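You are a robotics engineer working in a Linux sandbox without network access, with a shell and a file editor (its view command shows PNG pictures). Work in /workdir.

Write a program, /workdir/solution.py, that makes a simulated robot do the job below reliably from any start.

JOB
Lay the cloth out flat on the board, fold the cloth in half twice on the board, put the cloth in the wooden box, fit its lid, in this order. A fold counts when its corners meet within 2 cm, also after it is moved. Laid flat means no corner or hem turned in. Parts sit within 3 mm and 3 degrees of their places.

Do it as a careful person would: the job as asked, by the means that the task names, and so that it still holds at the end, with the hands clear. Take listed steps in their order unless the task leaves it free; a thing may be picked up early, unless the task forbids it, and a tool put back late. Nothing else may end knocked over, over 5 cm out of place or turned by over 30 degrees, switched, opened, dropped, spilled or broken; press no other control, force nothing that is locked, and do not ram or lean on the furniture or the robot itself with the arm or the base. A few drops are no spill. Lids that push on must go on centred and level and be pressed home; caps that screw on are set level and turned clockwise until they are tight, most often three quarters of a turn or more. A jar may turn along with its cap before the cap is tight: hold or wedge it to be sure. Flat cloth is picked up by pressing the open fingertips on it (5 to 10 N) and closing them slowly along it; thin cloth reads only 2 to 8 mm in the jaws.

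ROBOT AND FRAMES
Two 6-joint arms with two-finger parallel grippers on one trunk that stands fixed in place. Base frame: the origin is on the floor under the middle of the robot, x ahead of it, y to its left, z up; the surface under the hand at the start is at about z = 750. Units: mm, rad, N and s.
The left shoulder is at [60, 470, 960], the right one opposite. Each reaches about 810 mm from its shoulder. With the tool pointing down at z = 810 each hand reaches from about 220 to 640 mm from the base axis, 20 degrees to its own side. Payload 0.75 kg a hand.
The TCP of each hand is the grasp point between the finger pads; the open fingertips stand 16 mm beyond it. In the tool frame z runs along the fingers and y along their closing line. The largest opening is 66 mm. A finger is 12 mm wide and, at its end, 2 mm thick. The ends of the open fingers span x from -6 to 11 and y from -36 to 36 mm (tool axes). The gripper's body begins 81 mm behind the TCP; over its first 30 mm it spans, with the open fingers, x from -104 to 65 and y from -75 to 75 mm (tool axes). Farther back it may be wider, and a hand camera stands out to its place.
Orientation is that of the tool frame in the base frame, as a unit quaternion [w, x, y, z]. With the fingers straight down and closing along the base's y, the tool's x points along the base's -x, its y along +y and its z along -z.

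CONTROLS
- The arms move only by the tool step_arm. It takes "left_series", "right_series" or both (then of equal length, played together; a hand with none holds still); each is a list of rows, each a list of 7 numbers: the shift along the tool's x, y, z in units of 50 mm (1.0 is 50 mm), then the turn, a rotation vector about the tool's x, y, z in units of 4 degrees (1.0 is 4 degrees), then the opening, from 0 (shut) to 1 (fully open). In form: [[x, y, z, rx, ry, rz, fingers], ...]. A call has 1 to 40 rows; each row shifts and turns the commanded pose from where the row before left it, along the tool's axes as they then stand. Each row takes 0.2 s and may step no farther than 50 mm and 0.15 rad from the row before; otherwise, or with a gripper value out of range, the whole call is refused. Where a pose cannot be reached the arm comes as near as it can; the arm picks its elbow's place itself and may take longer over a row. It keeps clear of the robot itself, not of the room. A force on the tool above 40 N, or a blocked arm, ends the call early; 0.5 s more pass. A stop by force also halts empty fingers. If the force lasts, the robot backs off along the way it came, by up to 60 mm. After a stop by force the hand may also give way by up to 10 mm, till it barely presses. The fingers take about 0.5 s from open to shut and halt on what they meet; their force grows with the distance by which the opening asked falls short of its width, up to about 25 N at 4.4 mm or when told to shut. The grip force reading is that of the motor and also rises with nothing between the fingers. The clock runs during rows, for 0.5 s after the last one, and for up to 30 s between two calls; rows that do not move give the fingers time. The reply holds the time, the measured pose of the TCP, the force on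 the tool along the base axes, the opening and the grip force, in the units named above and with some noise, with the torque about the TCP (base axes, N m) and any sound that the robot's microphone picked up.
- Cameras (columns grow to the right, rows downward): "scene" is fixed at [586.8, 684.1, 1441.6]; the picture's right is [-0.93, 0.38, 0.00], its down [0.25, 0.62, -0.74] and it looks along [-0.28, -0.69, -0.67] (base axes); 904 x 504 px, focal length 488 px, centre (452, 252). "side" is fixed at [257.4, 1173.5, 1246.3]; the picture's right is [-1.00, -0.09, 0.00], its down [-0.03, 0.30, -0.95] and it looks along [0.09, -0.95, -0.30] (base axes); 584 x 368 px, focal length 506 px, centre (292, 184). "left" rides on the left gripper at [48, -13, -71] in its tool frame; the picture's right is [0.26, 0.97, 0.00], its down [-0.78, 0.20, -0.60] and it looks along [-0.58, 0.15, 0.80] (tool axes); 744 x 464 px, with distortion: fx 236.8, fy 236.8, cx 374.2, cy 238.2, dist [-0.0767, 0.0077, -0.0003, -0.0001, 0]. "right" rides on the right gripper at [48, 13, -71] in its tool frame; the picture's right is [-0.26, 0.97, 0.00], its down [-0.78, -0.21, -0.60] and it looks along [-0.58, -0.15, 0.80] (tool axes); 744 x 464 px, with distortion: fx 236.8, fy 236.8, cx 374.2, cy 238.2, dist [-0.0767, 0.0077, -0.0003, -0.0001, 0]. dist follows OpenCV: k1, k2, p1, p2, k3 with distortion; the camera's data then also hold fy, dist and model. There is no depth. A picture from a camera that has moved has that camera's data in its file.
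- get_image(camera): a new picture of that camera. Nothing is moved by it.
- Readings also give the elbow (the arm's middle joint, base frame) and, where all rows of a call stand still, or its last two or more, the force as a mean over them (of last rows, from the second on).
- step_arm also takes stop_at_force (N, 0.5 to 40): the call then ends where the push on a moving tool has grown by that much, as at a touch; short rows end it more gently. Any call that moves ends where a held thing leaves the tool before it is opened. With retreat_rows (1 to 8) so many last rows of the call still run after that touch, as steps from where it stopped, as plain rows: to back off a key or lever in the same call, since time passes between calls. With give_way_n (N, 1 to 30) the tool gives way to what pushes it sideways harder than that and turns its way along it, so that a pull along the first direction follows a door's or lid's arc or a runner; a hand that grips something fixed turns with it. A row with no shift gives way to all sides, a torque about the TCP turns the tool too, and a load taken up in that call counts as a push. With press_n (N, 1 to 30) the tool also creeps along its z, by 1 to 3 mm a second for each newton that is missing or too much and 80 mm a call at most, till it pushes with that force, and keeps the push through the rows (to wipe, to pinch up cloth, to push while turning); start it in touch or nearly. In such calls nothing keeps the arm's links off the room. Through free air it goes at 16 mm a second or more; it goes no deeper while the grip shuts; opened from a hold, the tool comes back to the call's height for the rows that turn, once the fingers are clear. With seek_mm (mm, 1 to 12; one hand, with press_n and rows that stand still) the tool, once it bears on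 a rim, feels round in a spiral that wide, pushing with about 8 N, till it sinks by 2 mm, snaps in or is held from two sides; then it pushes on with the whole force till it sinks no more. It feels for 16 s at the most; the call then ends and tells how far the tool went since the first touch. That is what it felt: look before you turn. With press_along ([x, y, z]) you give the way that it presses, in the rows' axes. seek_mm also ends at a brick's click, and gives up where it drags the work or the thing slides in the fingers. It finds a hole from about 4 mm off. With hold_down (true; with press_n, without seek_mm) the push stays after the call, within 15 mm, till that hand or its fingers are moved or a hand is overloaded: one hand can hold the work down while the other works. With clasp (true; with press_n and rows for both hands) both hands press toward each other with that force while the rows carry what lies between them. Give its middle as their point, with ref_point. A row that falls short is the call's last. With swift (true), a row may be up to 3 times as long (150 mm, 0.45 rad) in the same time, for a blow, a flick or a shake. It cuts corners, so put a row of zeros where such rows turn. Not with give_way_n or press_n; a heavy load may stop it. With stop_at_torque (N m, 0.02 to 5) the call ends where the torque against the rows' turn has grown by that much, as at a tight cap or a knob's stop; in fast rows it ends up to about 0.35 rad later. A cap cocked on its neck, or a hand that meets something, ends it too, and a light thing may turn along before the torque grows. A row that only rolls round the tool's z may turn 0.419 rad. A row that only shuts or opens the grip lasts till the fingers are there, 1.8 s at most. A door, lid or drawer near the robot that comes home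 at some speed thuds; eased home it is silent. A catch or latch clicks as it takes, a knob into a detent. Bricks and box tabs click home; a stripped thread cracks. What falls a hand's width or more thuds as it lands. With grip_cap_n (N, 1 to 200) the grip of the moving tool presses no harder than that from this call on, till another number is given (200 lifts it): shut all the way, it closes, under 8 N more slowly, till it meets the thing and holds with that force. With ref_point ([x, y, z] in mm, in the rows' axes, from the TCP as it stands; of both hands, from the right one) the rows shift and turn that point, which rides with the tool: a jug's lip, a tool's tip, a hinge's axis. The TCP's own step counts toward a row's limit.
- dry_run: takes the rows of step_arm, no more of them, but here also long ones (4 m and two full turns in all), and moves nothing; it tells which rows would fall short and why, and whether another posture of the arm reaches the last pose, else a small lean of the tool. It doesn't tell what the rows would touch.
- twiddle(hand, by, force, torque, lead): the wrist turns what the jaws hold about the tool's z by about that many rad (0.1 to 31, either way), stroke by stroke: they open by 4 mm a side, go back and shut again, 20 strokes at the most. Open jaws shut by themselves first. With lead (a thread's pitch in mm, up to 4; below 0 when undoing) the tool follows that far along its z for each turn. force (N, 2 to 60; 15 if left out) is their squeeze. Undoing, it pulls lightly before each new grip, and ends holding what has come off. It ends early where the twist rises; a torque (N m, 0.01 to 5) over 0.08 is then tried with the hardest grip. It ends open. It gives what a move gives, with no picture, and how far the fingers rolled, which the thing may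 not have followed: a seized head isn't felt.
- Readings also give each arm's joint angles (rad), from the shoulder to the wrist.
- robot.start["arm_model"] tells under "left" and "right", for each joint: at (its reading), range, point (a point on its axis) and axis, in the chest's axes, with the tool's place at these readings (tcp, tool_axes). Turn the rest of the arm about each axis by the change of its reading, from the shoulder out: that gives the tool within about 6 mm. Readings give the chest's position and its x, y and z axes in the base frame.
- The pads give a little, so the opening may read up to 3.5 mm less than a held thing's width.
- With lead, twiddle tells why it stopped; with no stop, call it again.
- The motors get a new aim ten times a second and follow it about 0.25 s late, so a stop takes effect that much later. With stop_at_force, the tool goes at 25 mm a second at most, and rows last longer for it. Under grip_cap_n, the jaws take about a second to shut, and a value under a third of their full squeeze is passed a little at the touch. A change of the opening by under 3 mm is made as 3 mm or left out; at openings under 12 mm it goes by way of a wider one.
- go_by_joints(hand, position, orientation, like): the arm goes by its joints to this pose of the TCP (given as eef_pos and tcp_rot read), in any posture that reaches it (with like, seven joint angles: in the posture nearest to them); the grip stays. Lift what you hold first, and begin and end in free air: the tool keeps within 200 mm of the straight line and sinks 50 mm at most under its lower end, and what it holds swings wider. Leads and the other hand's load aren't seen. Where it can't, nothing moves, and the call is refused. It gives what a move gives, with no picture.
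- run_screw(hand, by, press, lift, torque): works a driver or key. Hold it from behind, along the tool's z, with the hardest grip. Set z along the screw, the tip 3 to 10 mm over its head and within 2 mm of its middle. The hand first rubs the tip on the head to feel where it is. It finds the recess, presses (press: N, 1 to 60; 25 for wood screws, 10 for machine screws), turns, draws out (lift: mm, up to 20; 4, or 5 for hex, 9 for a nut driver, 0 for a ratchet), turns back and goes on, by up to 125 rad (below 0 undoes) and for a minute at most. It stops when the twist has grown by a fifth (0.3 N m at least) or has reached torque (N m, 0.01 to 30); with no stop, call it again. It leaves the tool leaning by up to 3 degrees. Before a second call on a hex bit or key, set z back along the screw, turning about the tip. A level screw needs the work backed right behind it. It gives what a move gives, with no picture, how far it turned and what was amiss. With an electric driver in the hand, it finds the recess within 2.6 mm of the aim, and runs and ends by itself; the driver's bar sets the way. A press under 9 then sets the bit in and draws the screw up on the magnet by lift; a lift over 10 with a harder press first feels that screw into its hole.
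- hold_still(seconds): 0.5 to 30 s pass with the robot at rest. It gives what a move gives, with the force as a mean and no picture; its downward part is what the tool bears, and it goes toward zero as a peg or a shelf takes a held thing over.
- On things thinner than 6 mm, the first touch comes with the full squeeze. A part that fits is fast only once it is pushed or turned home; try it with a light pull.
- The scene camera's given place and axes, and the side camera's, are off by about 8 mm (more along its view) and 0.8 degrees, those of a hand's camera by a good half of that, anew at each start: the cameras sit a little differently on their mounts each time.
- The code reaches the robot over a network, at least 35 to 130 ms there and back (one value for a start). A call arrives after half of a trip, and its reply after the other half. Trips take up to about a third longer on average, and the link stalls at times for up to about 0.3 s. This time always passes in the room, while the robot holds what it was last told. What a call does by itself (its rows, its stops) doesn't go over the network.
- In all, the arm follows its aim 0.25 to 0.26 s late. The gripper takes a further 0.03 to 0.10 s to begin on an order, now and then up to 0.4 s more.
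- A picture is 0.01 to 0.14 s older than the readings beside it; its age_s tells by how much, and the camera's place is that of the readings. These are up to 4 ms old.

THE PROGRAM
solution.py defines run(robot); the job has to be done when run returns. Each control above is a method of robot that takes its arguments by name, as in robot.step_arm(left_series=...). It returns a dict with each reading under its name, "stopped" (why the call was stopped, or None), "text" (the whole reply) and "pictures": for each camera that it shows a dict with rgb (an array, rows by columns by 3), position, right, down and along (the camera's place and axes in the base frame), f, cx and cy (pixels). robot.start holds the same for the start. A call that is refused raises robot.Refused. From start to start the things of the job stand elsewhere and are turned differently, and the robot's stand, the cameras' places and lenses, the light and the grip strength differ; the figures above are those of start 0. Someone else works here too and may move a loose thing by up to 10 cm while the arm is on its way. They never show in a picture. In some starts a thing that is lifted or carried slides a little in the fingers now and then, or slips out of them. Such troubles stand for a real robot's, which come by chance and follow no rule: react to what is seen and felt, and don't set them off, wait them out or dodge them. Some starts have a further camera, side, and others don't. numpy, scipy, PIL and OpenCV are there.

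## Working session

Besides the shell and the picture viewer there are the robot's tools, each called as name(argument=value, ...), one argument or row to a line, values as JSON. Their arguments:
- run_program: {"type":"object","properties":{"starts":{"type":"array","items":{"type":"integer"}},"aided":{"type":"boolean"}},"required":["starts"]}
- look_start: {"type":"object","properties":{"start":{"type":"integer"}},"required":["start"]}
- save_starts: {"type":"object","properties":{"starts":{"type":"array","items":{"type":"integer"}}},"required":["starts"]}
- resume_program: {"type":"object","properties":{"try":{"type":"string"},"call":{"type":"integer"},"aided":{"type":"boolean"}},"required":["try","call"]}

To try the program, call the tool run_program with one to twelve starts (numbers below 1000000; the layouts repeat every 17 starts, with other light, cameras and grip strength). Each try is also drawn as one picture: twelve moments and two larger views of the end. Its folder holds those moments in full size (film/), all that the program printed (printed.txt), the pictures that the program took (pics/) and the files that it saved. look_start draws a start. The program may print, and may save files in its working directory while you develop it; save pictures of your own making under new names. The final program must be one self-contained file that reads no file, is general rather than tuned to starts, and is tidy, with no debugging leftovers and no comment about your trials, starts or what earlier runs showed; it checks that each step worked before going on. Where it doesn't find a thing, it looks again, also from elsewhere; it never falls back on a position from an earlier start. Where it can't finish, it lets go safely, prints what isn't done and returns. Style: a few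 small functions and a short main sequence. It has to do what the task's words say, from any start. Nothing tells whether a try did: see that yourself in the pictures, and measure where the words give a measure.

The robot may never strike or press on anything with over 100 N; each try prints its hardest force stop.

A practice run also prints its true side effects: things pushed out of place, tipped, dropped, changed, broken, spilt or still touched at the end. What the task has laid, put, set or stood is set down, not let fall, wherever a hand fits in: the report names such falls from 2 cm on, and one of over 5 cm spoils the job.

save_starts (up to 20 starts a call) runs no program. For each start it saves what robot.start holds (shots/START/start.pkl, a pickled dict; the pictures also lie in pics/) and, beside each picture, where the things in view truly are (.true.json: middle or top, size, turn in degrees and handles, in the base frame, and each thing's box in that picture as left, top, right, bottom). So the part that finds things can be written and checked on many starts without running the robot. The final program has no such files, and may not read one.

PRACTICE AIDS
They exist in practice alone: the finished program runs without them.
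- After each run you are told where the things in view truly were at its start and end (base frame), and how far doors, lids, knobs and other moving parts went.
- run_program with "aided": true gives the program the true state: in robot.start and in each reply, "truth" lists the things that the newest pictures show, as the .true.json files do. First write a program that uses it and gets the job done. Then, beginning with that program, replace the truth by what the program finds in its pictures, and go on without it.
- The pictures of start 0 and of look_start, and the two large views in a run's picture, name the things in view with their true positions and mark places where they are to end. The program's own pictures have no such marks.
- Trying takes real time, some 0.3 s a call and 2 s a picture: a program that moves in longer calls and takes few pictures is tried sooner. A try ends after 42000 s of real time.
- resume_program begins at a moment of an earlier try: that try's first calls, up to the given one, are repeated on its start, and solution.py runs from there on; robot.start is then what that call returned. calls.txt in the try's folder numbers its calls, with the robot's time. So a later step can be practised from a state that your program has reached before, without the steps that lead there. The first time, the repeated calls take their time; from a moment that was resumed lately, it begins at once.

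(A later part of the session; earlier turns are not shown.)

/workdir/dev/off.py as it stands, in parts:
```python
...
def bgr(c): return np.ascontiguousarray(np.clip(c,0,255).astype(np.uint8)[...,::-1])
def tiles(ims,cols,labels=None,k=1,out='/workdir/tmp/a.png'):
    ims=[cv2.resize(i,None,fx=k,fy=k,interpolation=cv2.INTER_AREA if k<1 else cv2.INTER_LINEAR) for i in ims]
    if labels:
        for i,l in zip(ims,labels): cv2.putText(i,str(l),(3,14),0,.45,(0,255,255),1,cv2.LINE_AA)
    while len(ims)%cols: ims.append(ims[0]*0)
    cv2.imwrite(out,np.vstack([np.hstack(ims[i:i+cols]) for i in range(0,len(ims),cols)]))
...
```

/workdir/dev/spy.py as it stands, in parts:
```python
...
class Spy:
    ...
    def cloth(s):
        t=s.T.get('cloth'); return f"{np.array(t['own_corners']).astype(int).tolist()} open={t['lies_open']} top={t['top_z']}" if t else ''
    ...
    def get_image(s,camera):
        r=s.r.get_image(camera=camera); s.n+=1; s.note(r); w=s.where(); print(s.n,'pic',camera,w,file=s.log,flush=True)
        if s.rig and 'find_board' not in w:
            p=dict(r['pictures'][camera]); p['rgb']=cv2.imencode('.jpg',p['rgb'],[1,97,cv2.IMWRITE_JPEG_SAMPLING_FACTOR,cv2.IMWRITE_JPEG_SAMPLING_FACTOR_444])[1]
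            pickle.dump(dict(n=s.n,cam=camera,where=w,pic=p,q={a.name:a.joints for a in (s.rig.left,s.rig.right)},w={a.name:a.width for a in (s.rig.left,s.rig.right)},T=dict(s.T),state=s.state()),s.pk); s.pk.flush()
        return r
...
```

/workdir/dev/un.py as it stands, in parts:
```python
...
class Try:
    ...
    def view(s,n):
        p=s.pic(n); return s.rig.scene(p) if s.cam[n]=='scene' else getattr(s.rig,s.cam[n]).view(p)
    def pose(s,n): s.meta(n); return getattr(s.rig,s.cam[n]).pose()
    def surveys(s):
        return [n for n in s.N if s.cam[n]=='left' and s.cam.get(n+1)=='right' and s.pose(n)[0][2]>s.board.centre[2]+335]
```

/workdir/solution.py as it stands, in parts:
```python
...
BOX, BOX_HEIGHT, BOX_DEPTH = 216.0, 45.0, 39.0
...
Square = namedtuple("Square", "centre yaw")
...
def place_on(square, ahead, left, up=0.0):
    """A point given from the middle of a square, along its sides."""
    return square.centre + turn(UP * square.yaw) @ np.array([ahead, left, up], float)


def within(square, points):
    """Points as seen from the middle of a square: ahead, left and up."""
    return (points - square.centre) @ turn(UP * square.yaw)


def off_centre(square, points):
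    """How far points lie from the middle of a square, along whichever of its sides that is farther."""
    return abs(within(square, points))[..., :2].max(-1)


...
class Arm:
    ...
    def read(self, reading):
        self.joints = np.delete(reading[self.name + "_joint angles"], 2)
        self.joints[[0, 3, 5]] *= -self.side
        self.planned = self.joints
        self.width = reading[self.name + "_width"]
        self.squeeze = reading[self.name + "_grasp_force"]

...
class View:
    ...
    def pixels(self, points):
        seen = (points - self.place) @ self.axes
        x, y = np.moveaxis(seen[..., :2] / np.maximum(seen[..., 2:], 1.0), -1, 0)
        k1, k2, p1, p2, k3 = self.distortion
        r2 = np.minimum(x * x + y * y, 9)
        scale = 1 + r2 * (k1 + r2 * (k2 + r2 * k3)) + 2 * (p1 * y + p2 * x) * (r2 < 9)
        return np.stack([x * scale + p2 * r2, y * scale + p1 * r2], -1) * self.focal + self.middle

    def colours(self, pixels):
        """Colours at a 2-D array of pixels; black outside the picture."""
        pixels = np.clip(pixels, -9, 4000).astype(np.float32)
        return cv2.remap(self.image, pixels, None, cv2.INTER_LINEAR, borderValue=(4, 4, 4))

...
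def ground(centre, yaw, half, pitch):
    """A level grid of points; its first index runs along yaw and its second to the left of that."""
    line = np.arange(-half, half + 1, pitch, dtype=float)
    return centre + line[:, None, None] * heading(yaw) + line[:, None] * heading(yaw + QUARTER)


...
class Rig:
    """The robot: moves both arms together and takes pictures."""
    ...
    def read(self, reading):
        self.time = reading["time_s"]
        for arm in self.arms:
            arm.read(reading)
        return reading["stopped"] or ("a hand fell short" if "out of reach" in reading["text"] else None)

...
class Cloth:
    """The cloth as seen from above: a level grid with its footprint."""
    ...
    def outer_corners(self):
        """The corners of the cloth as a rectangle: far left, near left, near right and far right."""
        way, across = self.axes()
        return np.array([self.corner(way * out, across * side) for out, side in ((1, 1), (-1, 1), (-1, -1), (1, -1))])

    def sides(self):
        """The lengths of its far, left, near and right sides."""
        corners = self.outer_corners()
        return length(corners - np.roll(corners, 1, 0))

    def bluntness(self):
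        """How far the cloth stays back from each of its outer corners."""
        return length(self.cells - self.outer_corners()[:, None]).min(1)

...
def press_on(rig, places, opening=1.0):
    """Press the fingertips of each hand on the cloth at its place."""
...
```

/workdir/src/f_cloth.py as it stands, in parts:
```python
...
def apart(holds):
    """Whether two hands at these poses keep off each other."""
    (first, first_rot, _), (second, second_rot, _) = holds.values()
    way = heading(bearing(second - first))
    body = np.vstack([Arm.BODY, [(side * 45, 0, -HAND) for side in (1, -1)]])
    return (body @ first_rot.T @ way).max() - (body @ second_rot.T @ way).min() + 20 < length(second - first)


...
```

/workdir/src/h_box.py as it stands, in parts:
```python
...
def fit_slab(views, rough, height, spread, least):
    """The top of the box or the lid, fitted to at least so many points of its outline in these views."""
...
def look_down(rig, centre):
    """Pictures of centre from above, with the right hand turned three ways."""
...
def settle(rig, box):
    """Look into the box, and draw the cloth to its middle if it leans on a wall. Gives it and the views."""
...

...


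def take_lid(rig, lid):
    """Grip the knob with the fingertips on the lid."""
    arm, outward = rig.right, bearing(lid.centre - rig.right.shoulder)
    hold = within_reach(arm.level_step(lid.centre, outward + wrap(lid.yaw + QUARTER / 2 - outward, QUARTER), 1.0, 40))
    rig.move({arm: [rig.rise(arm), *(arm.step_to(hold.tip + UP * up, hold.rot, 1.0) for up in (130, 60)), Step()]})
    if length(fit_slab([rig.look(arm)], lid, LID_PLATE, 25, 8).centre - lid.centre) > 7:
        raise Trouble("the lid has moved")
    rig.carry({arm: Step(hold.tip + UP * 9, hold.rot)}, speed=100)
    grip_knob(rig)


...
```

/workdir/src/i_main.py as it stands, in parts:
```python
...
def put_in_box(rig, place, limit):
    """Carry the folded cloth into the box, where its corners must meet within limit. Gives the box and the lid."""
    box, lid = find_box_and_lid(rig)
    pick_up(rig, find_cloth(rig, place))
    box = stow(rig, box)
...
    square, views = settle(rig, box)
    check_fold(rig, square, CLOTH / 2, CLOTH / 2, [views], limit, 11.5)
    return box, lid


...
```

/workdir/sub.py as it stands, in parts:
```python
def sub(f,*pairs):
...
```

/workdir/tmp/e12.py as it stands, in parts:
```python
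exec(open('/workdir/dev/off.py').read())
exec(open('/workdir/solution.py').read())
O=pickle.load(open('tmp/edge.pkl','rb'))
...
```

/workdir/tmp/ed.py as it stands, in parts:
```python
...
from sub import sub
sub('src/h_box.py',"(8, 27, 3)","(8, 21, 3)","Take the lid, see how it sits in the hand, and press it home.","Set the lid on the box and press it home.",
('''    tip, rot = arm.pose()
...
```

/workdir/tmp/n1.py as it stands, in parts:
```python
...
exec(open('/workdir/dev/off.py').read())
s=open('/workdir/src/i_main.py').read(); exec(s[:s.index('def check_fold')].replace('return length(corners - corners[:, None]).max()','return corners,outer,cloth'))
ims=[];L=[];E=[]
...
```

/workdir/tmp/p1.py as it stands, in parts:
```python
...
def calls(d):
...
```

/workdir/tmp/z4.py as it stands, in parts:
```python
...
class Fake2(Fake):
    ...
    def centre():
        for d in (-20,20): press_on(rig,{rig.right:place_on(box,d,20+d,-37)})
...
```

View /workdir/tmp/a.png

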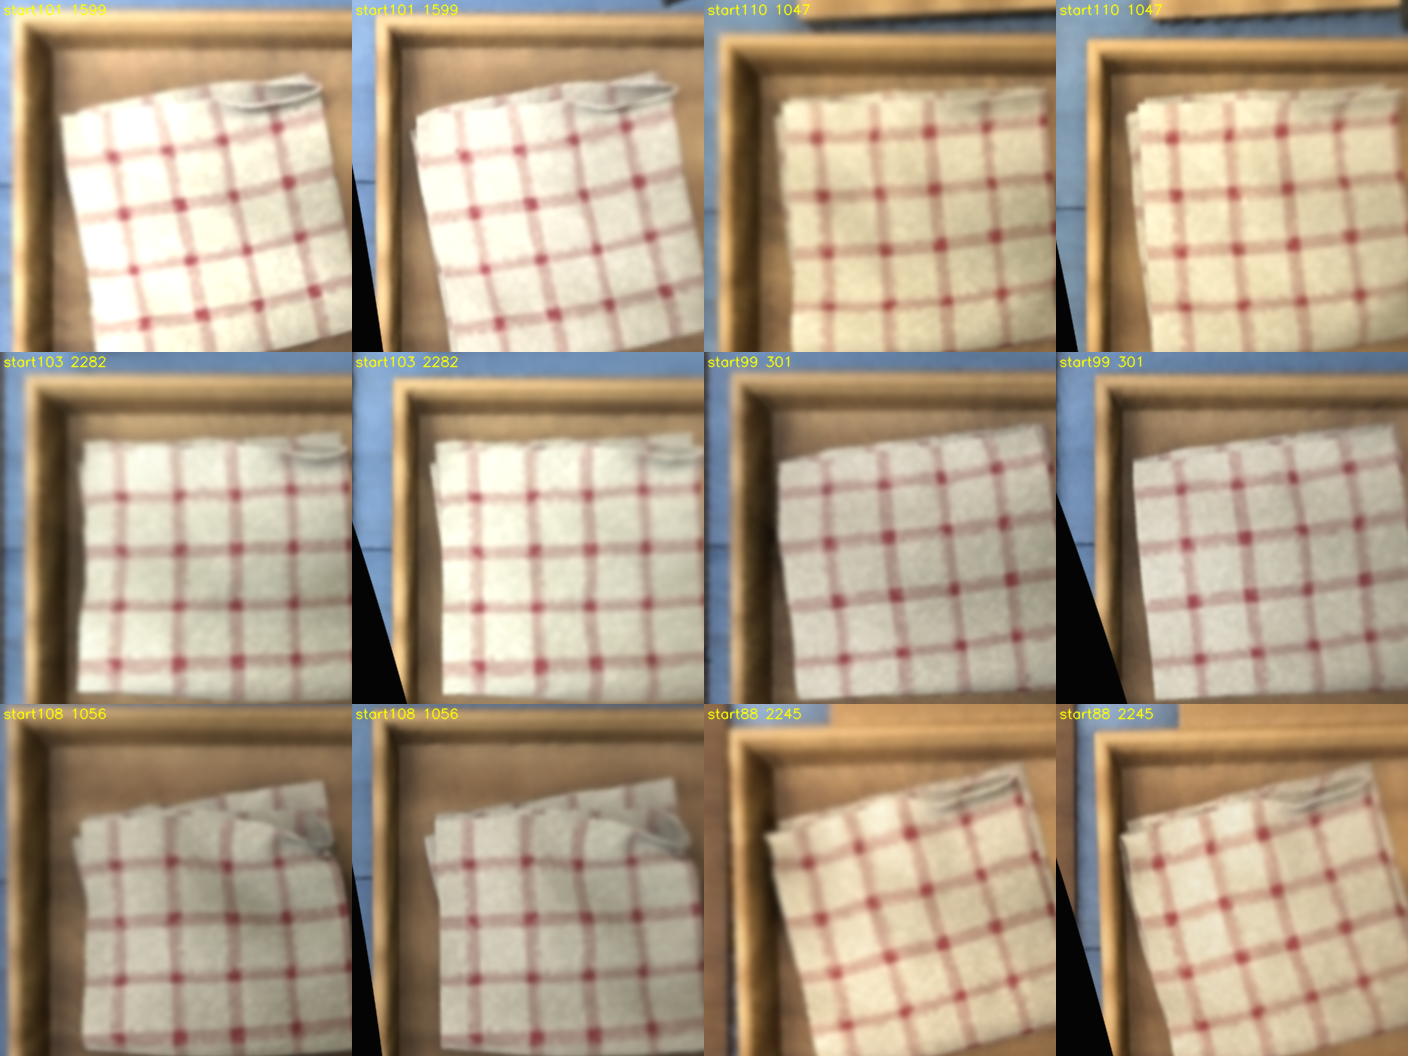

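```bash
cd /workdir && python - <<'EOF'
from sub import sub
sub('src/h_box.py','''def take_lid(rig, lid):
''','''def pat_corners(rig, box, cloth):
    """Press the loose corners of the cloth in the box down on each other."""
    ahead, left, _ = np.minimum(within(box, cloth.outer_corners()[0]) - 15, 75)
    press_on(rig, {rig.right: place_on(box, ahead, left, 4 - BOX_DEPTH)}, .1)


def take_lid(rig, lid):
''')
sub('src/i_main.py','''    square, views = settle(rig, box)
''','''    pat_corners(rig, box, settle(rig, box)[0])
    square, views = settle(rig, box)
''')
EOF
cat > pat.py <<'EOF'
"""pat.py try: dev solution that pats the boxed cloth of that un-aided try; prints the call to resume from"""
import os; os.system('./fin.py')
exec(open('/workdir/dev/un.py').read())
T=Try(sys.argv[1]); B=T.board; rig=T.rig; G=[l.split() for l in open(T.d+'/calls.txt') if 'get_image' in l]; G=dict(zip(T.N[::-1],G[::-1]))
n=[k for k in T.N if T.cam[k]=='scene' and T.cam.get(k-1)=='right'][-1]; n=min(k for k in T.N if k>n); t,R=T.pose(n); print('resume at',G[n])
open('solution.py','a').write(f'''

def run(robot):
    class R:
        start=dict(robot.hold_still(seconds=.5))
        start['pictures']={{c:robot.get_image(camera=c)['pictures'][c] for c in ('left','right')}}
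    rig=Rig(R); rig.robot=robot
    rig.board=Square(np.array({B.centre.tolist()}),{float(B.yaw)}); rig.left.error=np.array({rig.left.error.tolist()}); rig.right.error=np.array({rig.right.error.tolist()})
    def say(tag):
        r=robot.get_image(camera='right'); robot.get_image(camera='scene')
        for t in r['truth']:
            if t['name']=='cloth': print(tag,t['own_corners'],rig.right.pose()[0].round(),r.get('right_force'))
    box=Square(np.array({(t+R[:,2]*230).tolist()}),rig.board.yaw); box.centre[2]=rig.board.centre[2]+39
    box=fit_slab(look_down(rig,box.centre),box,BOX_HEIGHT,25,105)
    c,v=settle(rig,box); say('before')
    for _ in range(2):
        pat_corners(rig,box,c); say('pressed'); c,v=settle(rig,box); say('after')
''')
EOF
python pat.py 130_start99
```

```text
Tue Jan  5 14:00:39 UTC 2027
1626 lines
resume at ['259', '582.1', 's', 'get_image']
```

resume_program(
  try="130_start99",
  call=259,
  aided=true,
)

```text
start 99: the program ran to its end; ended at 645 s after 44 calls; force stops 0; side effects: none; picture: runs/132_start99/film.png
truly, at the start (base frame, mm): cloth middle [447.0, 299.0, 759.0], its own corners [[394.0, 377.0, 742.0], [351.0, 290.0, 748.0], [552.0, 300.0, 742.0], [452.0, 386.0, 743.0]], 26% lying open; board top [450.0, -93.0, 747.0], turned -93.0 degrees; cloth box top [342.0, -438.0, 747.0], turned -93.0 degrees; wooden lid middle [626.0, -522.0, 763.0], turned -92.0 degrees; wooden box middle [342.0, -438.0, 764.0], turned -93.0 degrees
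truly, at the end (base frame, mm): cloth middle [351.0, -430.0, 753.0], its own corners [[421.0, -355.0, 748.0], [412.0, -353.0, 750.0], [419.0, -346.0, 753.0], [415.0, -347.0, 760.0]], 26% lying open; board top [450.0, -93.0, 747.0], turned -93.0 degrees; cloth box top [342.0, -438.0, 747.0], turned -93.0 degrees; wooden lid middle [626.0, -522.0, 763.0], turned -92.0 degrees; wooden box middle [342.0, -438.0, 764.0], turned -93.0 degrees
before [[417.0, -356.0, 748.0], [408.0, -353.0, 749.0], [415.0, -347.0, 751.0], [413.0, -348.0, 760.0]] [ 337. -438. 1014.] None
pressed [[420.0, -356.0, 748.0], [411.0, -353.0, 749.0], [419.0, -348.0, 753.0], [415.0, -349.0, 758.0]] [ 402. -367.  755.] None
after [[420.0, -356.0, 748.0], [411.0, -353.0, 750.0], [419.0, -347.0, 753.0], [414.0, -348.0, 760.0]] [ 338. -438. 1017.] None
pressed [[421.0, -355.0, 748.0], [412.0, -353.0, 749.0], [420.0, -347.0, 752.0], [415.0, -348.0, 759.0]] [ 403. -367.  755.] None
after [[421.0, -355.0, 748.0], [412.0, -353.0, 750.0], [419.0, -346.0, 753.0], [415.0, -347.0, 760.0]] [ 337. -439. 1015.] None
```

```bash
cd /workdir && sed -i 's/def pat_corners(rig, box, cloth):/def pat_corners(rig, box, cloth, inset):/; s/\[0\]) - 15, 75)/[0]) - inset, 85)/; s/    for _ in range(2):\n        pat/X/' solution.py && python - <<'EOF'
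s=open('/workdir/solution.py').read()
s=s.replace("    for _ in range(2):\n        pat_corners(rig,box,c);","    for inset in (7,2,30):\n        pat_corners(rig,box,c,inset);")
open('/workdir/solution.py','w').write(s)
EOF
tail -4 solution.py
```

```text
    box=fit_slab(look_down(rig,box.centre),box,BOX_HEIGHT,25,105)
    c,v=settle(rig,box); say('before')
    for inset in (7,2,30):
        pat_corners(rig,box,c,inset); say('pressed'); c,v=settle(rig,box); say('after')
```

resume_program(
  try="130_start99",
  call=259,
  aided=true,
)

```text
start 99: the program ran to its end; ended at 666 s after 57 calls; force stops 0; side effects: none; picture: runs/133_start99/film.png
truly, at the start (base frame, mm): cloth middle [447.0, 299.0, 759.0], its own corners [[394.0, 377.0, 742.0], [351.0, 290.0, 748.0], [552.0, 300.0, 742.0], [452.0, 386.0, 743.0]], 26% lying open; board top [450.0, -93.0, 747.0], turned -93.0 degrees; cloth box top [342.0, -438.0, 747.0], turned -93.0 degrees; wooden lid middle [626.0, -522.0, 763.0], turned -92.0 degrees; wooden box middle [342.0, -438.0, 764.0], turned -93.0 degrees
truly, at the end (base frame, mm): cloth middle [351.0, -430.0, 753.0], its own corners [[420.0, -355.0, 748.0], [411.0, -353.0, 750.0], [418.0, -346.0, 753.0], [414.0, -347.0, 760.0]], 26% lying open; board top [450.0, -93.0, 747.0], turned -93.0 degrees; cloth box top [342.0, -438.0, 747.0], turned -93.0 degrees; wooden lid middle [626.0, -522.0, 763.0], turned -92.0 degrees; wooden box middle [342.0, -438.0, 764.0], turned -93.0 degrees
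before [[417.0, -356.0, 748.0], [408.0, -353.0, 749.0], [415.0, -347.0, 751.0], [413.0, -348.0, 760.0]] [ 337. -439. 1014.] None
pressed [[418.0, -355.0, 748.0], [409.0, -353.0, 749.0], [417.0, -346.0, 749.0], [414.0, -348.0, 755.0]] [ 409. -357.  755.] None
after [[418.0, -355.0, 748.0], [409.0, -353.0, 750.0], [417.0, -346.0, 753.0], [413.0, -348.0, 759.0]] [ 337. -437. 1016.] None
pressed [[418.0, -355.0, 748.0], [410.0, -353.0, 749.0], [417.0, -346.0, 750.0], [414.0, -347.0, 754.0]] [ 413. -357.  755.] None
after [[419.0, -355.0, 748.0], [410.0, -353.0, 750.0], [417.0, -346.0, 752.0], [413.0, -347.0, 759.0]] [ 337. -438. 1016.] None
pressed [[419.0, -355.0, 748.0], [410.0, -352.0, 750.0], [417.0, -346.0, 755.0], [412.0, -348.0, 761.0]] [ 389. -375.  755.] None
after [[420.0, -355.0, 748.0], [411.0, -353.0, 750.0], [418.0, -346.0, 753.0], [414.0, -347.0, 760.0]] [ 337. -438. 1017.] None
```

```bash
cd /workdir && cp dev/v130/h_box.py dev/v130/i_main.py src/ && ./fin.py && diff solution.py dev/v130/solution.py
cat > tmp/u7.py <<'EOF'
"""u7.py dir...: the last flat state on the board before the last first fold"""
exec(open('/workdir/dev/un.py').read())
ims=[];L=[]
for d in sys.argv[1:]:
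    T=Try(d); B=T.board; S=T.surveys()
    f=max(n for n in T.N if n>30 and T.cam[n]=='left' and T.cam.get(n+1)=='right' and 150<T.pose(n)[0][2]-B.centre[2]<215)
    for s in [k for k in S if k<f][::-1][:9]:
        V=[T.view(s),T.view(s+1)]; C=Cloth(V,B.centre+Y*40,B)
        if C.share>.9 and off_centre(B,C.cells).max()<207: break
    ims.append(np.ascontiguousarray(bgr(V[1].colours(V[1].pixels(ground(B.centre,B.yaw,222,1.2))))[::-1,::-1])); L.append(f'{d[9:]} {C.share:.2f} {C.sides().astype(int)} {C.bluntness().astype(int)}')
    print(L[-1])
tiles(ims,4,L)
EOF
python tmp/u7.py 130_start{99..110}
```

```text
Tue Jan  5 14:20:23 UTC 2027
1619 lines
720,722c720
<     approach = ((100, 130), (0, 110))[-len(holds):]
<     rig.move({arm: [arm.step_to(hold.tip + (0, arm.side * out, up), *hold[1:]) for out, up in approach]
<               for arm, hold in holds.items()}, tries=1)
---
>     rig.move({arm: [arm.step_to(hold.tip + UP * 110, *hold[1:])] for arm, hold in holds.items()}, tries=1)
776,777d773
<     if len(holds) > 1 and not apart(holds):
<         raise Trouble("the hands would meet")
1045,1046c1041
<     inset = way * np.interp(lack, (42, 76), (42, 25))
<     ends = {rig.left: first - inset, rig.right: second + inset}
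---
>     ends = {rig.left: first - way * 42, rig.right: second + way * 42}
99 0.98 [313 315 311 306] [3 2 3 6]
100 0.98 [308 316 313 312] [3 0 1 1]
101 0.97 [311 306 313 313] [ 2  6  6 10]
102 0.98 [308 308 312 318] [2 2 2 2]
103 0.99 [308 318 314 314] [4 3 1 1]
104 0.97 [315 306 310 314] [11  4  2  4]
105 1.01 [315 316 316 317] [3 4 1 4]
106 0.98 [315 307 312 315] [2 1 1 1]
107 1.00 [315 315 318 314] [3 2 4 8]
108 0.97 [312 310 308 312] [1 1 4 1]
109 0.99 [314 315 309 313] [1 0 3 4]
110 0.98 [315 314 311 308] [ 1 12  0  5]
```

View /workdir/tmp/a.png

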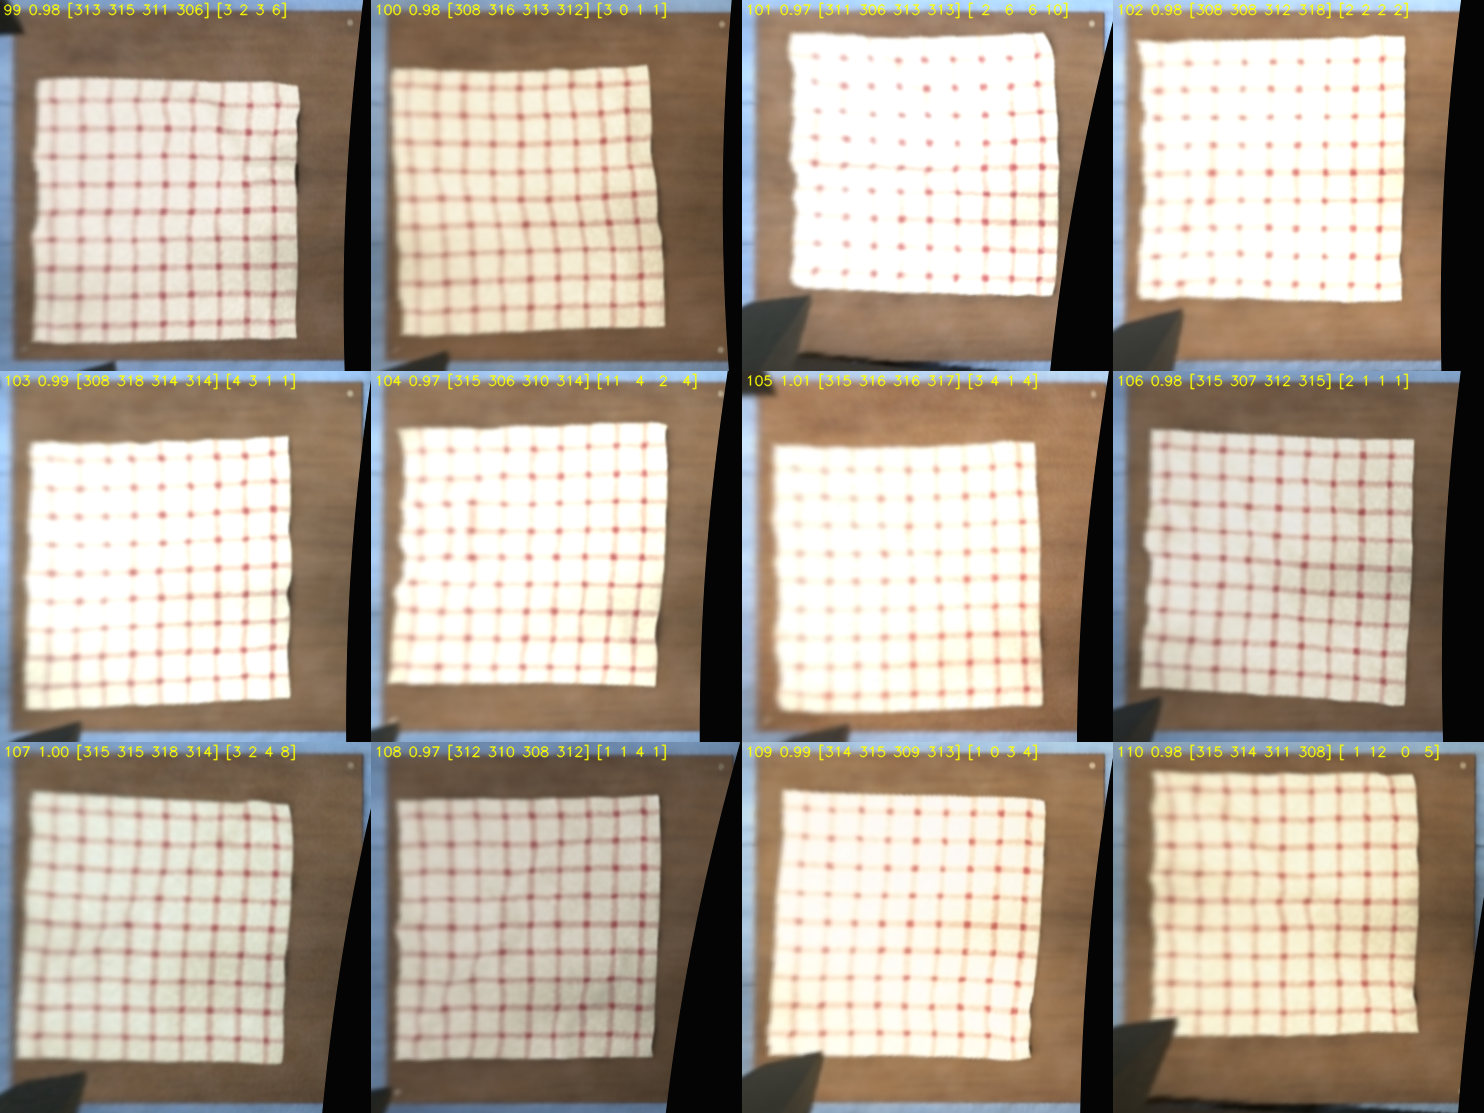

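```bash
cd /workdir && python - <<'EOF'
from sub import sub
sub('src/f_cloth.py','''    approach = ((100, 130), (0, 110))[-len(holds):]
''','''    # Two hands turn to their holds while they are still well apart.
    approach = [(100, 130), (0, 110)] if len(holds) > 1 else [(0, 110)]
''')
EOF
./fin.py && python tmp/lint.py; awk 'length>120' solution.py; python tmp/z4.py > tmp/z_after.txt 2>&1; diff tmp/z_before.txt tmp/z_after.txt; grep -nE "truth|open\(|SAY|pickle|P\[" solution.py; grep -c "^def run" solution.py; mkdir -p dev/v134 && cp src/*.py solution.py dev/v134/
```

```text
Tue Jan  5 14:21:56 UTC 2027
1620 lines
unused def run
unused in carry_over {'step'}
151 functions; longest [(25, 'second_fold'), (26, 'calibrate'), (26, 'pinch'), (29, 'move')]
[]
1
```

run_program(
  starts=[111,112,113,114,115,116,117,118,119,120,121,122],
  aided=false,
)

```text
start 111: the program ran to its end; ended at 2114 s after 1012 calls; force stops 1, the hardest at 43 N; side effects: none; picture: runs/134_start111/film.png
truly, at the start (base frame, mm): cloth middle [389.0, 301.0, 761.0], its own corners [[349.0, 350.0, 748.0], [296.0, 307.0, 746.0], [491.0, 280.0, 745.0], [386.0, 388.0, 745.0]], 29% lying open; board top [394.0, -67.0, 750.0], turned -89.0 degrees; cloth box top [312.0, -419.0, 750.0], turned -89.0 degrees; wooden lid middle [577.0, -407.0, 766.0], turned 165.0 degrees; wooden box middle [312.0, -419.0, 766.0], turned -89.0 degrees
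truly, at the end (base frame, mm): cloth middle [304.0, -415.0, 756.0], its own corners [[351.0, -324.0, 752.0], [353.0, -324.0, 751.0], [355.0, -325.0, 763.0], [354.0, -323.0, 754.0]], 25% lying open; board top [394.0, -67.0, 750.0], turned -89.0 degrees; cloth box top [313.0, -420.0, 750.0], turned -89.0 degrees; wooden lid middle [313.0, -421.0, 804.0], turned -179.0 degrees; wooden box middle [313.0, -420.0, 766.0], turned -89.0 degrees
stopped in row 11 (right hand): the force on the tool passed its limit at 43 N (the readings are from after the stop); the commanded pose is now the measured one
going on from the pose as read: it found no way there; nothing moved
the hands would meet
the corners of the fold do not meet
a hand fell short
going on from the pose as read: it found no way there; nothing moved
the hands would meet
the lid has moved

start 112: the program ran to its end; ended at 2074 s after 994 calls; force stops 2, the hardest at 48 N; side effects: none; picture: runs/134_start112/film.png
truly, at the start (base frame, mm): cloth middle [356.0, 313.0, 759.0], its own corners [[331.0, 371.0, 742.0], [261.0, 323.0, 746.0], [468.0, 276.0, 739.0], [366.0, 385.0, 743.0]], 25% lying open; board top [402.0, -34.0, 744.0], turned -83.0 degrees; cloth box top [355.0, -392.0, 744.0], turned -83.0 degrees; wooden lid middle [625.0, -348.0, 760.0], turned -75.0 degrees; wooden box middle [355.0, -392.0, 760.0], turned -83.0 degrees
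truly, at the end (base frame, mm): cloth middle [347.0, -394.0, 748.0], its own corners [[396.0, -300.0, 748.0], [392.0, -299.0, 749.0], [385.0, -300.0, 750.0], [397.0, -299.0, 747.0]], 26% lying open; board top [402.0, -34.0, 744.0], turned -83.0 degrees; cloth box top [355.0, -393.0, 744.0], turned -83.0 degrees; wooden lid middle [354.0, -394.0, 798.0], turned -83.0 degrees; wooden box middle [355.0, -393.0, 760.0], turned -83.0 degrees
going on from the pose as read: it found no way there; nothing moved
the fingers did not catch the cloth
the box or its lid is not where it was seen
going on from the pose as read: it found no way there; nothing moved
the corners of the fold do not meet
going on from the pose as read: it found no way there; nothing moved
the hands would meet
the box or its lid is not where it was seen

start 113: the program ran to its end; ended at 992 s after 473 calls; force stops 2, the hardest at 49 N; side effects: none; picture: runs/134_start113/film.png
truly, at the start (base frame, mm): cloth middle [427.0, 307.0, 763.0], its own corners [[422.0, 394.0, 749.0], [361.0, 345.0, 761.0], [510.0, 234.0, 749.0], [477.0, 372.0, 751.0]], 25% lying open; board top [431.0, -74.0, 754.0], turned -92.0 degrees; cloth box top [329.0, -421.0, 754.0], turned -92.0 degrees; wooden lid middle [579.0, -428.0, 770.0], turned -96.0 degrees; wooden box middle [329.0, -421.0, 770.0], turned -92.0 degrees; sage jar middle [790.0, -243.0, 795.0], turned -90.0 degrees
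truly, at the end (base frame, mm): cloth middle [329.0, -423.0, 761.0], its own corners [[391.0, -339.0, 756.0], [384.0, -338.0, 756.0], [389.0, -338.0, 755.0], [386.0, -339.0, 758.0]], 25% lying open; board top [431.0, -74.0, 754.0], turned -92.0 degrees; cloth box top [333.0, -423.0, 754.0], turned -92.0 degrees; wooden lid middle [334.0, -423.0, 808.0], turned -92.0 degrees; wooden box middle [333.0, -423.0, 770.0], turned -92.0 degrees
going on from the pose as read: it found no way there; nothing moved
the hands would meet
the lid has moved
the lid did not go home

start 114: the program ran to its end; ended at 5408 s after 2682 calls; force stops 1, the hardest at 48 N; side effects: none; picture: runs/134_start114/film.png
truly, at the start (base frame, mm): cloth middle [323.0, 285.0, 752.0], its own corners [[262.0, 338.0, 732.0], [244.0, 256.0, 744.0], [429.0, 312.0, 732.0], [313.0, 359.0, 732.0]], 22% lying open; board top [395.0, -81.0, 737.0], turned -85.0 degrees; cloth box top [337.0, -438.0, 737.0], turned -85.0 degrees; wooden lid middle [593.0, -428.0, 753.0], turned 179.0 degrees; wooden box middle [337.0, -438.0, 753.0], turned -85.0 degrees; cassia jar middle [799.0, -288.0, 786.0], turned -104.0 degrees; orris jar middle [808.0, -387.0, 769.0], turned -97.0 degrees; sage jar middle [772.0, -203.0, 778.0], turned -82.0 degrees; vetiver jar middle [817.0, -482.0, 778.0], turned -106.0 degrees
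truly, at the end (base frame, mm): cloth middle [342.0, -422.0, 743.0], its own corners [[402.0, -328.0, 739.0], [392.0, -342.0, 748.0], [391.0, -335.0, 747.0], [394.0, -331.0, 748.0]], 26% lying open; board top [395.0, -81.0, 737.0], turned -85.0 degrees; cloth box top [341.0, -430.0, 737.0], turned -86.0 degrees; wooden lid middle [340.0, -429.0, 791.0], turned -176.0 degrees; wooden box middle [341.0, -430.0, 753.0], turned -86.0 degrees
going on from the pose as read: it found no way there; nothing moved
going on from the pose as read: it found no way there; nothing moved
the corners of the fold do not meet
going on from the pose as read: it found no way there; nothing moved
going on from the pose as read: it found no way there; nothing moved
going on from the pose as read: it found no way there; nothing moved
the corners of the fold do not meet
going on from the pose as read: it found no way there; nothing moved
the corners of the fold do not meet
the hands would meet
going on from the pose as read: it found no way there; nothing moved
going on from the pose as read: it found no way there; nothing moved
the corners of the fold do not meet
going on from the pose as read: it found no way there; nothing moved
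the corners of the fold do not meet
going on from the pose as read: it found no way there; nothing moved
going on from the pose as read: it found no way there; nothing moved
the corners of the fold do not meet
stopped in row 7 (right hand): the force on the tool passed its limit at 48 N (the readings are from after the stop); the commanded pose is now the measured one
the fingers did not catch the cloth
going on from the pose as read: it found no way there; nothing moved
going on from the pose as read: it found no way there; nothing moved
going on from the pose as read: it found no way there; nothing moved

start 115: the program ran to its end; ended at 1065 s after 521 calls; force stops 0; side effects: none; picture: runs/134_start115/film.png
truly, at the start (base frame, mm): cloth middle [390.0, 260.0, 763.0], its own corners [[354.0, 322.0, 745.0], [307.0, 257.0, 752.0], [493.0, 251.0, 745.0], [411.0, 340.0, 747.0]], 24% lying open; board top [402.0, -98.0, 751.0], turned -87.0 degrees; cloth box top [328.0, -451.0, 751.0], turned -87.0 degrees; wooden lid middle [594.0, -450.0, 767.0], turned -84.0 degrees; wooden box middle [328.0, -451.0, 767.0], turned -87.0 degrees; sage jar middle [773.0, -236.0, 792.0], turned -85.0 degrees; cassia jar middle [797.0, -323.0, 800.0], turned -107.0 degrees; laurel jar middle [776.0, -110.0, 783.0], turned -88.0 degrees; orris jar middle [801.0, -421.0, 783.0], turned -99.0 degrees
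truly, at the end (base frame, mm): cloth middle [319.0, -445.0, 756.0], its own corners [[380.0, -363.0, 752.0], [371.0, -354.0, 754.0], [373.0, -358.0, 756.0], [385.0, -364.0, 751.0]], 26% lying open; board top [402.0, -98.0, 751.0], turned -87.0 degrees; wooden lid middle [327.0, -452.0, 805.0], turned -87.0 degrees; wooden box middle [328.0, -452.0, 767.0], turned -87.0 degrees
the fingers did not catch the cloth
the right hand missed its corner
the lid has moved

start 116: the program ran to its end; ended at 3224 s after 1476 calls; force stops 3, the hardest at 51 N; side effects: none; picture: runs/134_start116/film.png
truly, at the start (base frame, mm): cloth middle [447.0, 299.0, 755.0], its own corners [[394.0, 377.0, 739.0], [351.0, 290.0, 745.0], [552.0, 300.0, 739.0], [452.0, 386.0, 740.0]], 26% lying open; board top [450.0, -93.0, 744.0], turned -93.0 degrees; cloth box top [342.0, -438.0, 744.0], turned -93.0 degrees; wooden lid middle [626.0, -522.0, 760.0], turned -92.0 degrees; wooden box middle [342.0, -438.0, 760.0], turned -93.0 degrees; sage jar middle [806.0, -267.0, 785.0], turned -90.0 degrees; cassia jar middle [821.0, -356.0, 793.0], turned -112.0 degrees; orris jar middle [816.0, -454.0, 776.0], turned -105.0 degrees
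truly, at the end (base frame, mm): cloth middle [339.0, -426.0, 750.0], its own corners [[399.0, -347.0, 750.0], [408.0, -364.0, 745.0], [407.0, -353.0, 746.0], [405.0, -348.0, 745.0]], 25% lying open; board top [450.0, -93.0, 744.0], turned -93.0 degrees; wooden lid middle [336.0, -434.0, 798.0], turned -93.0 degrees; wooden box middle [337.0, -433.0, 760.0], turned -93.0 degrees
a hand fell short
the hands would meet
the hands would meet
going on from the pose as read: it found no way there; nothing moved
the hands would meet
stopped in row 9 (right hand): the force on the tool passed its limit at 51 N (the readings are from after the stop); the commanded pose is now the measured one
the hands would meet
the hands would meet
the right hand missed its corner
going on from the pose as read: it found no way there; nothing moved
the corners of the fold do not meet
the fingers did not catch the cloth
the hands would meet
going on from the pose as read: it found no way there; nothing moved
the hands would meet
the hands would meet
the hands would meet
going on from the pose as read: it found no way there; nothing moved
the lid has moved
the lid did not go home

start 117: the program ran to its end; ended at 815 s after 393 calls; force stops 2, the hardest at 50 N; side effects: none; picture: runs/134_start117/film.png
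truly, at the start (base frame, mm): cloth middle [455.0, 230.0, 762.0], its own corners [[422.0, 303.0, 745.0], [365.0, 236.0, 754.0], [568.0, 209.0, 745.0], [462.0, 309.0, 746.0]], 25% lying open; board top [427.0, -89.0, 750.0], turned -94.0 degrees; cloth box top [313.0, -431.0, 750.0], turned -94.0 degrees; wooden lid middle [554.0, -496.0, 766.0], turned -176.0 degrees; wooden box middle [313.0, -431.0, 767.0], turned -94.0 degrees
truly, at the end (base frame, mm): cloth middle [316.0, -429.0, 757.0], its own corners [[377.0, -345.0, 755.0], [379.0, -349.0, 752.0], [386.0, -356.0, 753.0], [378.0, -343.0, 753.0]], 25% lying open; board top [427.0, -89.0, 750.0], turned -94.0 degrees; cloth box top [315.0, -429.0, 750.0], turned -94.0 degrees; wooden lid middle [316.0, -428.0, 804.0], turned 176.0 degrees; wooden box middle [315.0, -429.0, 767.0], turned -94.0 degrees

start 118: the program ran to its end; ended at 1487 s after 693 calls; force stops 0; side effects: none; picture: runs/134_start118/film.png
truly, at the start (base frame, mm): cloth middle [297.0, 347.0, 750.0], its own corners [[271.0, 459.0, 734.0], [210.0, 374.0, 742.0], [396.0, 288.0, 734.0], [329.0, 429.0, 734.0]], 28% lying open; board top [384.0, -2.0, 740.0], turned -84.0 degrees; cloth box top [331.0, -359.0, 739.0], turned -84.0 degrees; wooden lid middle [613.0, -424.0, 755.0], turned -168.0 degrees; wooden box middle [331.0, -359.0, 756.0], turned -84.0 degrees
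truly, at the end (base frame, mm): cloth middle [328.0, -367.0, 746.0], its own corners [[375.0, -282.0, 741.0], [372.0, -284.0, 743.0], [386.0, -282.0, 740.0], [381.0, -282.0, 743.0]], 25% lying open; board top [384.0, -2.0, 740.0], turned -84.0 degrees; cloth box top [331.0, -359.0, 739.0], turned -84.0 degrees; wooden lid middle [330.0, -361.0, 793.0], turned -174.0 degrees; wooden box middle [331.0, -359.0, 756.0], turned -84.0 degrees
going on from the pose as read: it found no way there; nothing moved
the corners of the fold do not meet
stopped in row 6 (right hand): the arm was blocked (hand on something outside); the commanded pose is now the measured one

start 119: the program ran to its end; ended at 1787 s after 856 calls; force stops 0; side effects: none; picture: runs/134_start119/film.png
truly, at the start (base frame, mm): cloth middle [456.0, 279.0, 754.0], its own corners [[426.0, 346.0, 735.0], [372.0, 281.0, 741.0], [552.0, 269.0, 735.0], [464.0, 349.0, 736.0]], 23% lying open; board top [398.0, -69.0, 740.0], turned -91.0 degrees; cloth box top [301.0, -417.0, 740.0], turned -91.0 degrees; wooden lid middle [562.0, -417.0, 756.0], turned -73.0 degrees; wooden box middle [301.0, -417.0, 756.0], turned -91.0 degrees; sage jar middle [760.0, -232.0, 781.0], turned -89.0 degrees
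truly, at the end (base frame, mm): cloth middle [297.0, -410.0, 745.0], its own corners [[365.0, -332.0, 742.0], [364.0, -329.0, 741.0], [360.0, -335.0, 746.0], [364.0, -337.0, 746.0]], 26% lying open; board top [398.0, -69.0, 740.0], turned -91.0 degrees; cloth box top [300.0, -418.0, 740.0], turned -91.0 degrees; wooden lid middle [299.0, -418.0, 794.0], turned -91.0 degrees; wooden box middle [300.0, -418.0, 756.0], turned -91.0 degrees
going on from the pose as read: it found no way there; nothing moved
going on from the pose as read: it found no way there; nothing moved
the right hand missed the corners
the hands would meet
the hands would meet
the lid has moved

start 120: the program ran to its end; ended at 1632 s after 777 calls; force stops 0; side effects: none; picture: runs/134_start120/film.png
truly, at the start (base frame, mm): cloth middle [465.0, 190.0, 755.0], its own corners [[426.0, 253.0, 739.0], [370.0, 185.0, 748.0], [577.0, 173.0, 739.0], [466.0, 266.0, 740.0]], 26% lying open; board top [434.0, -149.0, 744.0], turned -91.0 degrees; cloth box top [337.0, -497.0, 744.0], turned -91.0 degrees; wooden lid middle [604.0, -496.0, 760.0], turned 99.0 degrees; wooden box middle [337.0, -497.0, 760.0], turned -91.0 degrees
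truly, at the end (base frame, mm): cloth middle [342.0, -483.0, 749.0], its own corners [[405.0, -402.0, 747.0], [407.0, -400.0, 745.0], [404.0, -403.0, 762.0], [404.0, -400.0, 758.0]], 26% lying open; board top [434.0, -149.0, 744.0], turned -91.0 degrees; wooden lid middle [336.0, -499.0, 798.0], turned 89.0 degrees; wooden box middle [336.0, -498.0, 760.0], turned -91.0 degrees
going on from the pose as read: it found no way there; nothing moved
going on from the pose as read: it found no way there; nothing moved
the corners of the fold do not meet
going on from the pose as read: it found no way there; nothing moved
going on from the pose as read: it found no way there; nothing moved
going on from the pose as read: it found no way there; nothing moved
going on from the pose as read: it found no way there; nothing moved
going on from the pose as read: it found no way there; nothing moved

start 121: the program ran to its end; ended at 1322 s after 620 calls; force stops 2, the hardest at 40 N; side effects: none; picture: runs/134_start121/film.png
truly, at the start (base frame, mm): cloth middle [427.0, 351.0, 756.0], its own corners [[405.0, 417.0, 735.0], [342.0, 364.0, 742.0], [535.0, 308.0, 735.0], [442.0, 409.0, 735.0]], 22% lying open; board top [421.0, -32.0, 740.0], turned -91.0 degrees; cloth box top [324.0, -381.0, 740.0], turned -91.0 degrees; wooden lid middle [600.0, -383.0, 756.0], turned -117.0 degrees; wooden box middle [324.0, -381.0, 757.0], turned -91.0 degrees
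truly, at the end (base frame, mm): cloth middle [320.0, -362.0, 745.0], its own corners [[387.0, -286.0, 745.0], [390.0, -282.0, 745.0], [389.0, -288.0, 750.0], [393.0, -287.0, 747.0]], 26% lying open; board top [421.0, -32.0, 740.0], turned -91.0 degrees; cloth box top [324.0, -380.0, 740.0], turned -91.0 degrees; wooden lid middle [323.0, -379.0, 794.0], turned -91.0 degrees; wooden box middle [324.0, -380.0, 757.0], turned -91.0 degrees
a hand lost its hold
the hands would meet
going on from the pose as read: it found no way there; nothing moved

start 122: the program ran to its end; ended at 890 s after 431 calls; force stops 0; side effects: none; picture: runs/134_start122/film.png
truly, at the start (base frame, mm): cloth middle [487.0, 199.0, 767.0], its own corners [[453.0, 255.0, 747.0], [396.0, 208.0, 756.0], [607.0, 171.0, 747.0], [484.0, 267.0, 748.0]], 25% lying open; board top [454.0, -141.0, 752.0], turned -91.0 degrees; cloth box top [360.0, -490.0, 752.0], turned -91.0 degrees; wooden lid middle [607.0, -522.0, 768.0], turned 91.0 degrees; wooden box middle [360.0, -490.0, 768.0], turned -91.0 degrees
truly, at the end (base frame, mm): cloth middle [358.0, -492.0, 756.0], its own corners [[410.0, -407.0, 764.0], [413.0, -405.0, 763.0], [418.0, -403.0, 756.0], [420.0, -404.0, 755.0]], 26% lying open; board top [454.0, -141.0, 752.0], turned -91.0 degrees; wooden lid middle [358.0, -493.0, 806.0], turned 89.0 degrees; wooden box middle [359.0, -492.0, 768.0], turned -91.0 degrees
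the fingers did not catch the cloth
a hand fell short
the hands would meet
```

```bash
cd /workdir && cmp solution.py runs/134_start122/solution.py && echo same; python - <<'EOF'
import numpy as np
R={111:([[351,-324,752],[353,-324,751],[355,-325,763],[354,-323,754]],[313,-421,804],-179,[313,-420,766],-89,[312,-419]),
112:([[396,-300,748],[392,-299,749],[385,-300,750],[397,-299,747]],[354,-394,798],-83,[355,-393,760],-83,[355,-392]),
113:([[391,-339,756],[384,-338,756],[389,-338,755],[386,-339,758]],[334,-423,808],-92,[333,-423,770],-92,[329,-421]),
114:([[402,-328,739],[392,-342,748],[391,-335,747],[394,-331,748]],[340,-429,791],-176,[341,-430,753],-86,[337,-438]),
115:([[380,-363,752],[371,-354,754],[373,-358,756],[385,-364,751]],[327,-452,805],-87,[328,-452,767],-87,[328,-451]),
116:([[399,-347,750],[408,-364,745],[407,-353,746],[405,-348,745]],[336,-434,798],-93,[337,-433,760],-93,[342,-438]),
117:([[377,-345,755],[379,-349,752],[386,-356,753],[378,-343,753]],[316,-428,804],176,[315,-429,767],-94,[313,-431]),
118:([[375,-282,741],[372,-284,743],[386,-282,740],[381,-282,743]],[330,-361,793],-174,[331,-359,756],-84,[331,-359]),
119:([[365,-332,742],[364,-329,741],[360,-335,746],[364,-337,746]],[299,-418,794],-91,[300,-418,756],-91,[301,-417]),
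120:([[405,-402,747],[407,-400,745],[404,-403,762],[404,-400,758]],[336,-499,798],89,[336,-498,760],-91,[337,-497]),
121:([[387,-286,745],[390,-282,745],[389,-288,750],[393,-287,747]],[323,-379,794],-91,[324,-380,757],-91,[324,-381]),
122:([[410,-407,764],[413,-405,763],[418,-403,756],[420,-404,755]],[358,-493,806],89,[359,-492,768],-91,[360,-490])}
for s,(c,l,ly,b,by,b0) in R.items():
    c=np.array(c); d=c-c[:,None]; o=np.subtract(l,b)
    print(s,'corners 3D %.1f  level %.1f'%(np.linalg.norm(d,axis=-1).max(),np.linalg.norm(d[...,:2],axis=-1).max()),' lid off %.1f up %d turn %d'%(np.hypot(*o[:2]),o[2],(ly-by+45)%90-45),' box moved %.0f'%np.hypot(*np.subtract(b[:2],b0)))
EOF
```

```text
same
111 corners 3D 12.2  level 4.1  lid off 1.0 up 38 turn 0  box moved 1
112 corners 3D 12.4  level 12.0  lid off 1.4 up 38 turn 0  box moved 1
113 corners 3D 7.1  level 7.1  lid off 1.0 up 38 turn 0  box moved 4
114 corners 3D 19.4  level 17.2  lid off 1.4 up 38 turn 0  box moved 9
115 corners 3D 17.5  level 17.2  lid off 1.0 up 38 turn 0  box moved 1
116 corners 3D 19.9  level 19.2  lid off 1.4 up 38 turn 0  box moved 7
117 corners 3D 15.3  level 15.3  lid off 1.4 up 37 turn 0  box moved 3
118 corners 3D 14.5  level 14.1  lid off 2.2 up 37 turn 0  box moved 0
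119 corners 3D 9.4  level 8.0  lid off 1.0 up 38 turn 0  box moved 1
120 corners 3D 17.5  level 4.2  lid off 1.0 up 38 turn 0  box moved 1
121 corners 3D 7.9  level 6.1  lid off 1.4 up 37 turn 0  box moved 1
122 corners 3D 13.8  level 10.4  lid off 1.4 up 38 turn 0  box moved 2
```

save_starts(
  starts=[111,112,113,114,115,116,117,118,119,120,121,122],
)

```text
shots/111: start.pkl, pics/000_scene.true.json, pics/000_right.true.json, pics/000_left.true.json, pics/000_side.true.json
shots/112: start.pkl, pics/000_scene.true.json, pics/000_right.true.json, pics/000_left.true.json, pics/000_side.true.json
shots/113: start.pkl, pics/000_scene.true.json, pics/000_right.true.json, pics/000_left.true.json, pics/000_side.true.json
shots/114: start.pkl, pics/000_scene.true.json, pics/000_right.true.json, pics/000_left.true.json, pics/000_side.true.json
shots/115: start.pkl, pics/000_scene.true.json, pics/000_right.true.json, pics/000_left.true.json, pics/000_side.true.json
shots/116: start.pkl, pics/000_scene.true.json, pics/000_right.true.json, pics/000_left.true.json, pics/000_side.true.json
shots/117: start.pkl, pics/000_scene.true.json, pics/000_right.true.json, pics/000_left.true.json, pics/000_side.true.json
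shots/118: start.pkl, pics/000_scene.true.json, pics/000_right.true.json, pics/000_left.true.json, pics/000_side.true.json
shots/119: start.pkl, pics/000_scene.true.json, pics/000_right.true.json, pics/000_left.true.json, pics/000_side.true.json
shots/120: start.pkl, pics/000_scene.true.json, pics/000_right.true.json, pics/000_left.true.json, pics/000_side.true.json
shots/121: start.pkl, pics/000_scene.true.json, pics/000_right.true.json, pics/000_left.true.json, pics/000_side.true.json
shots/122: start.pkl, pics/000_scene.true.json, pics/000_right.true.json, pics/000_left.true.json, pics/000_side.true.json
```

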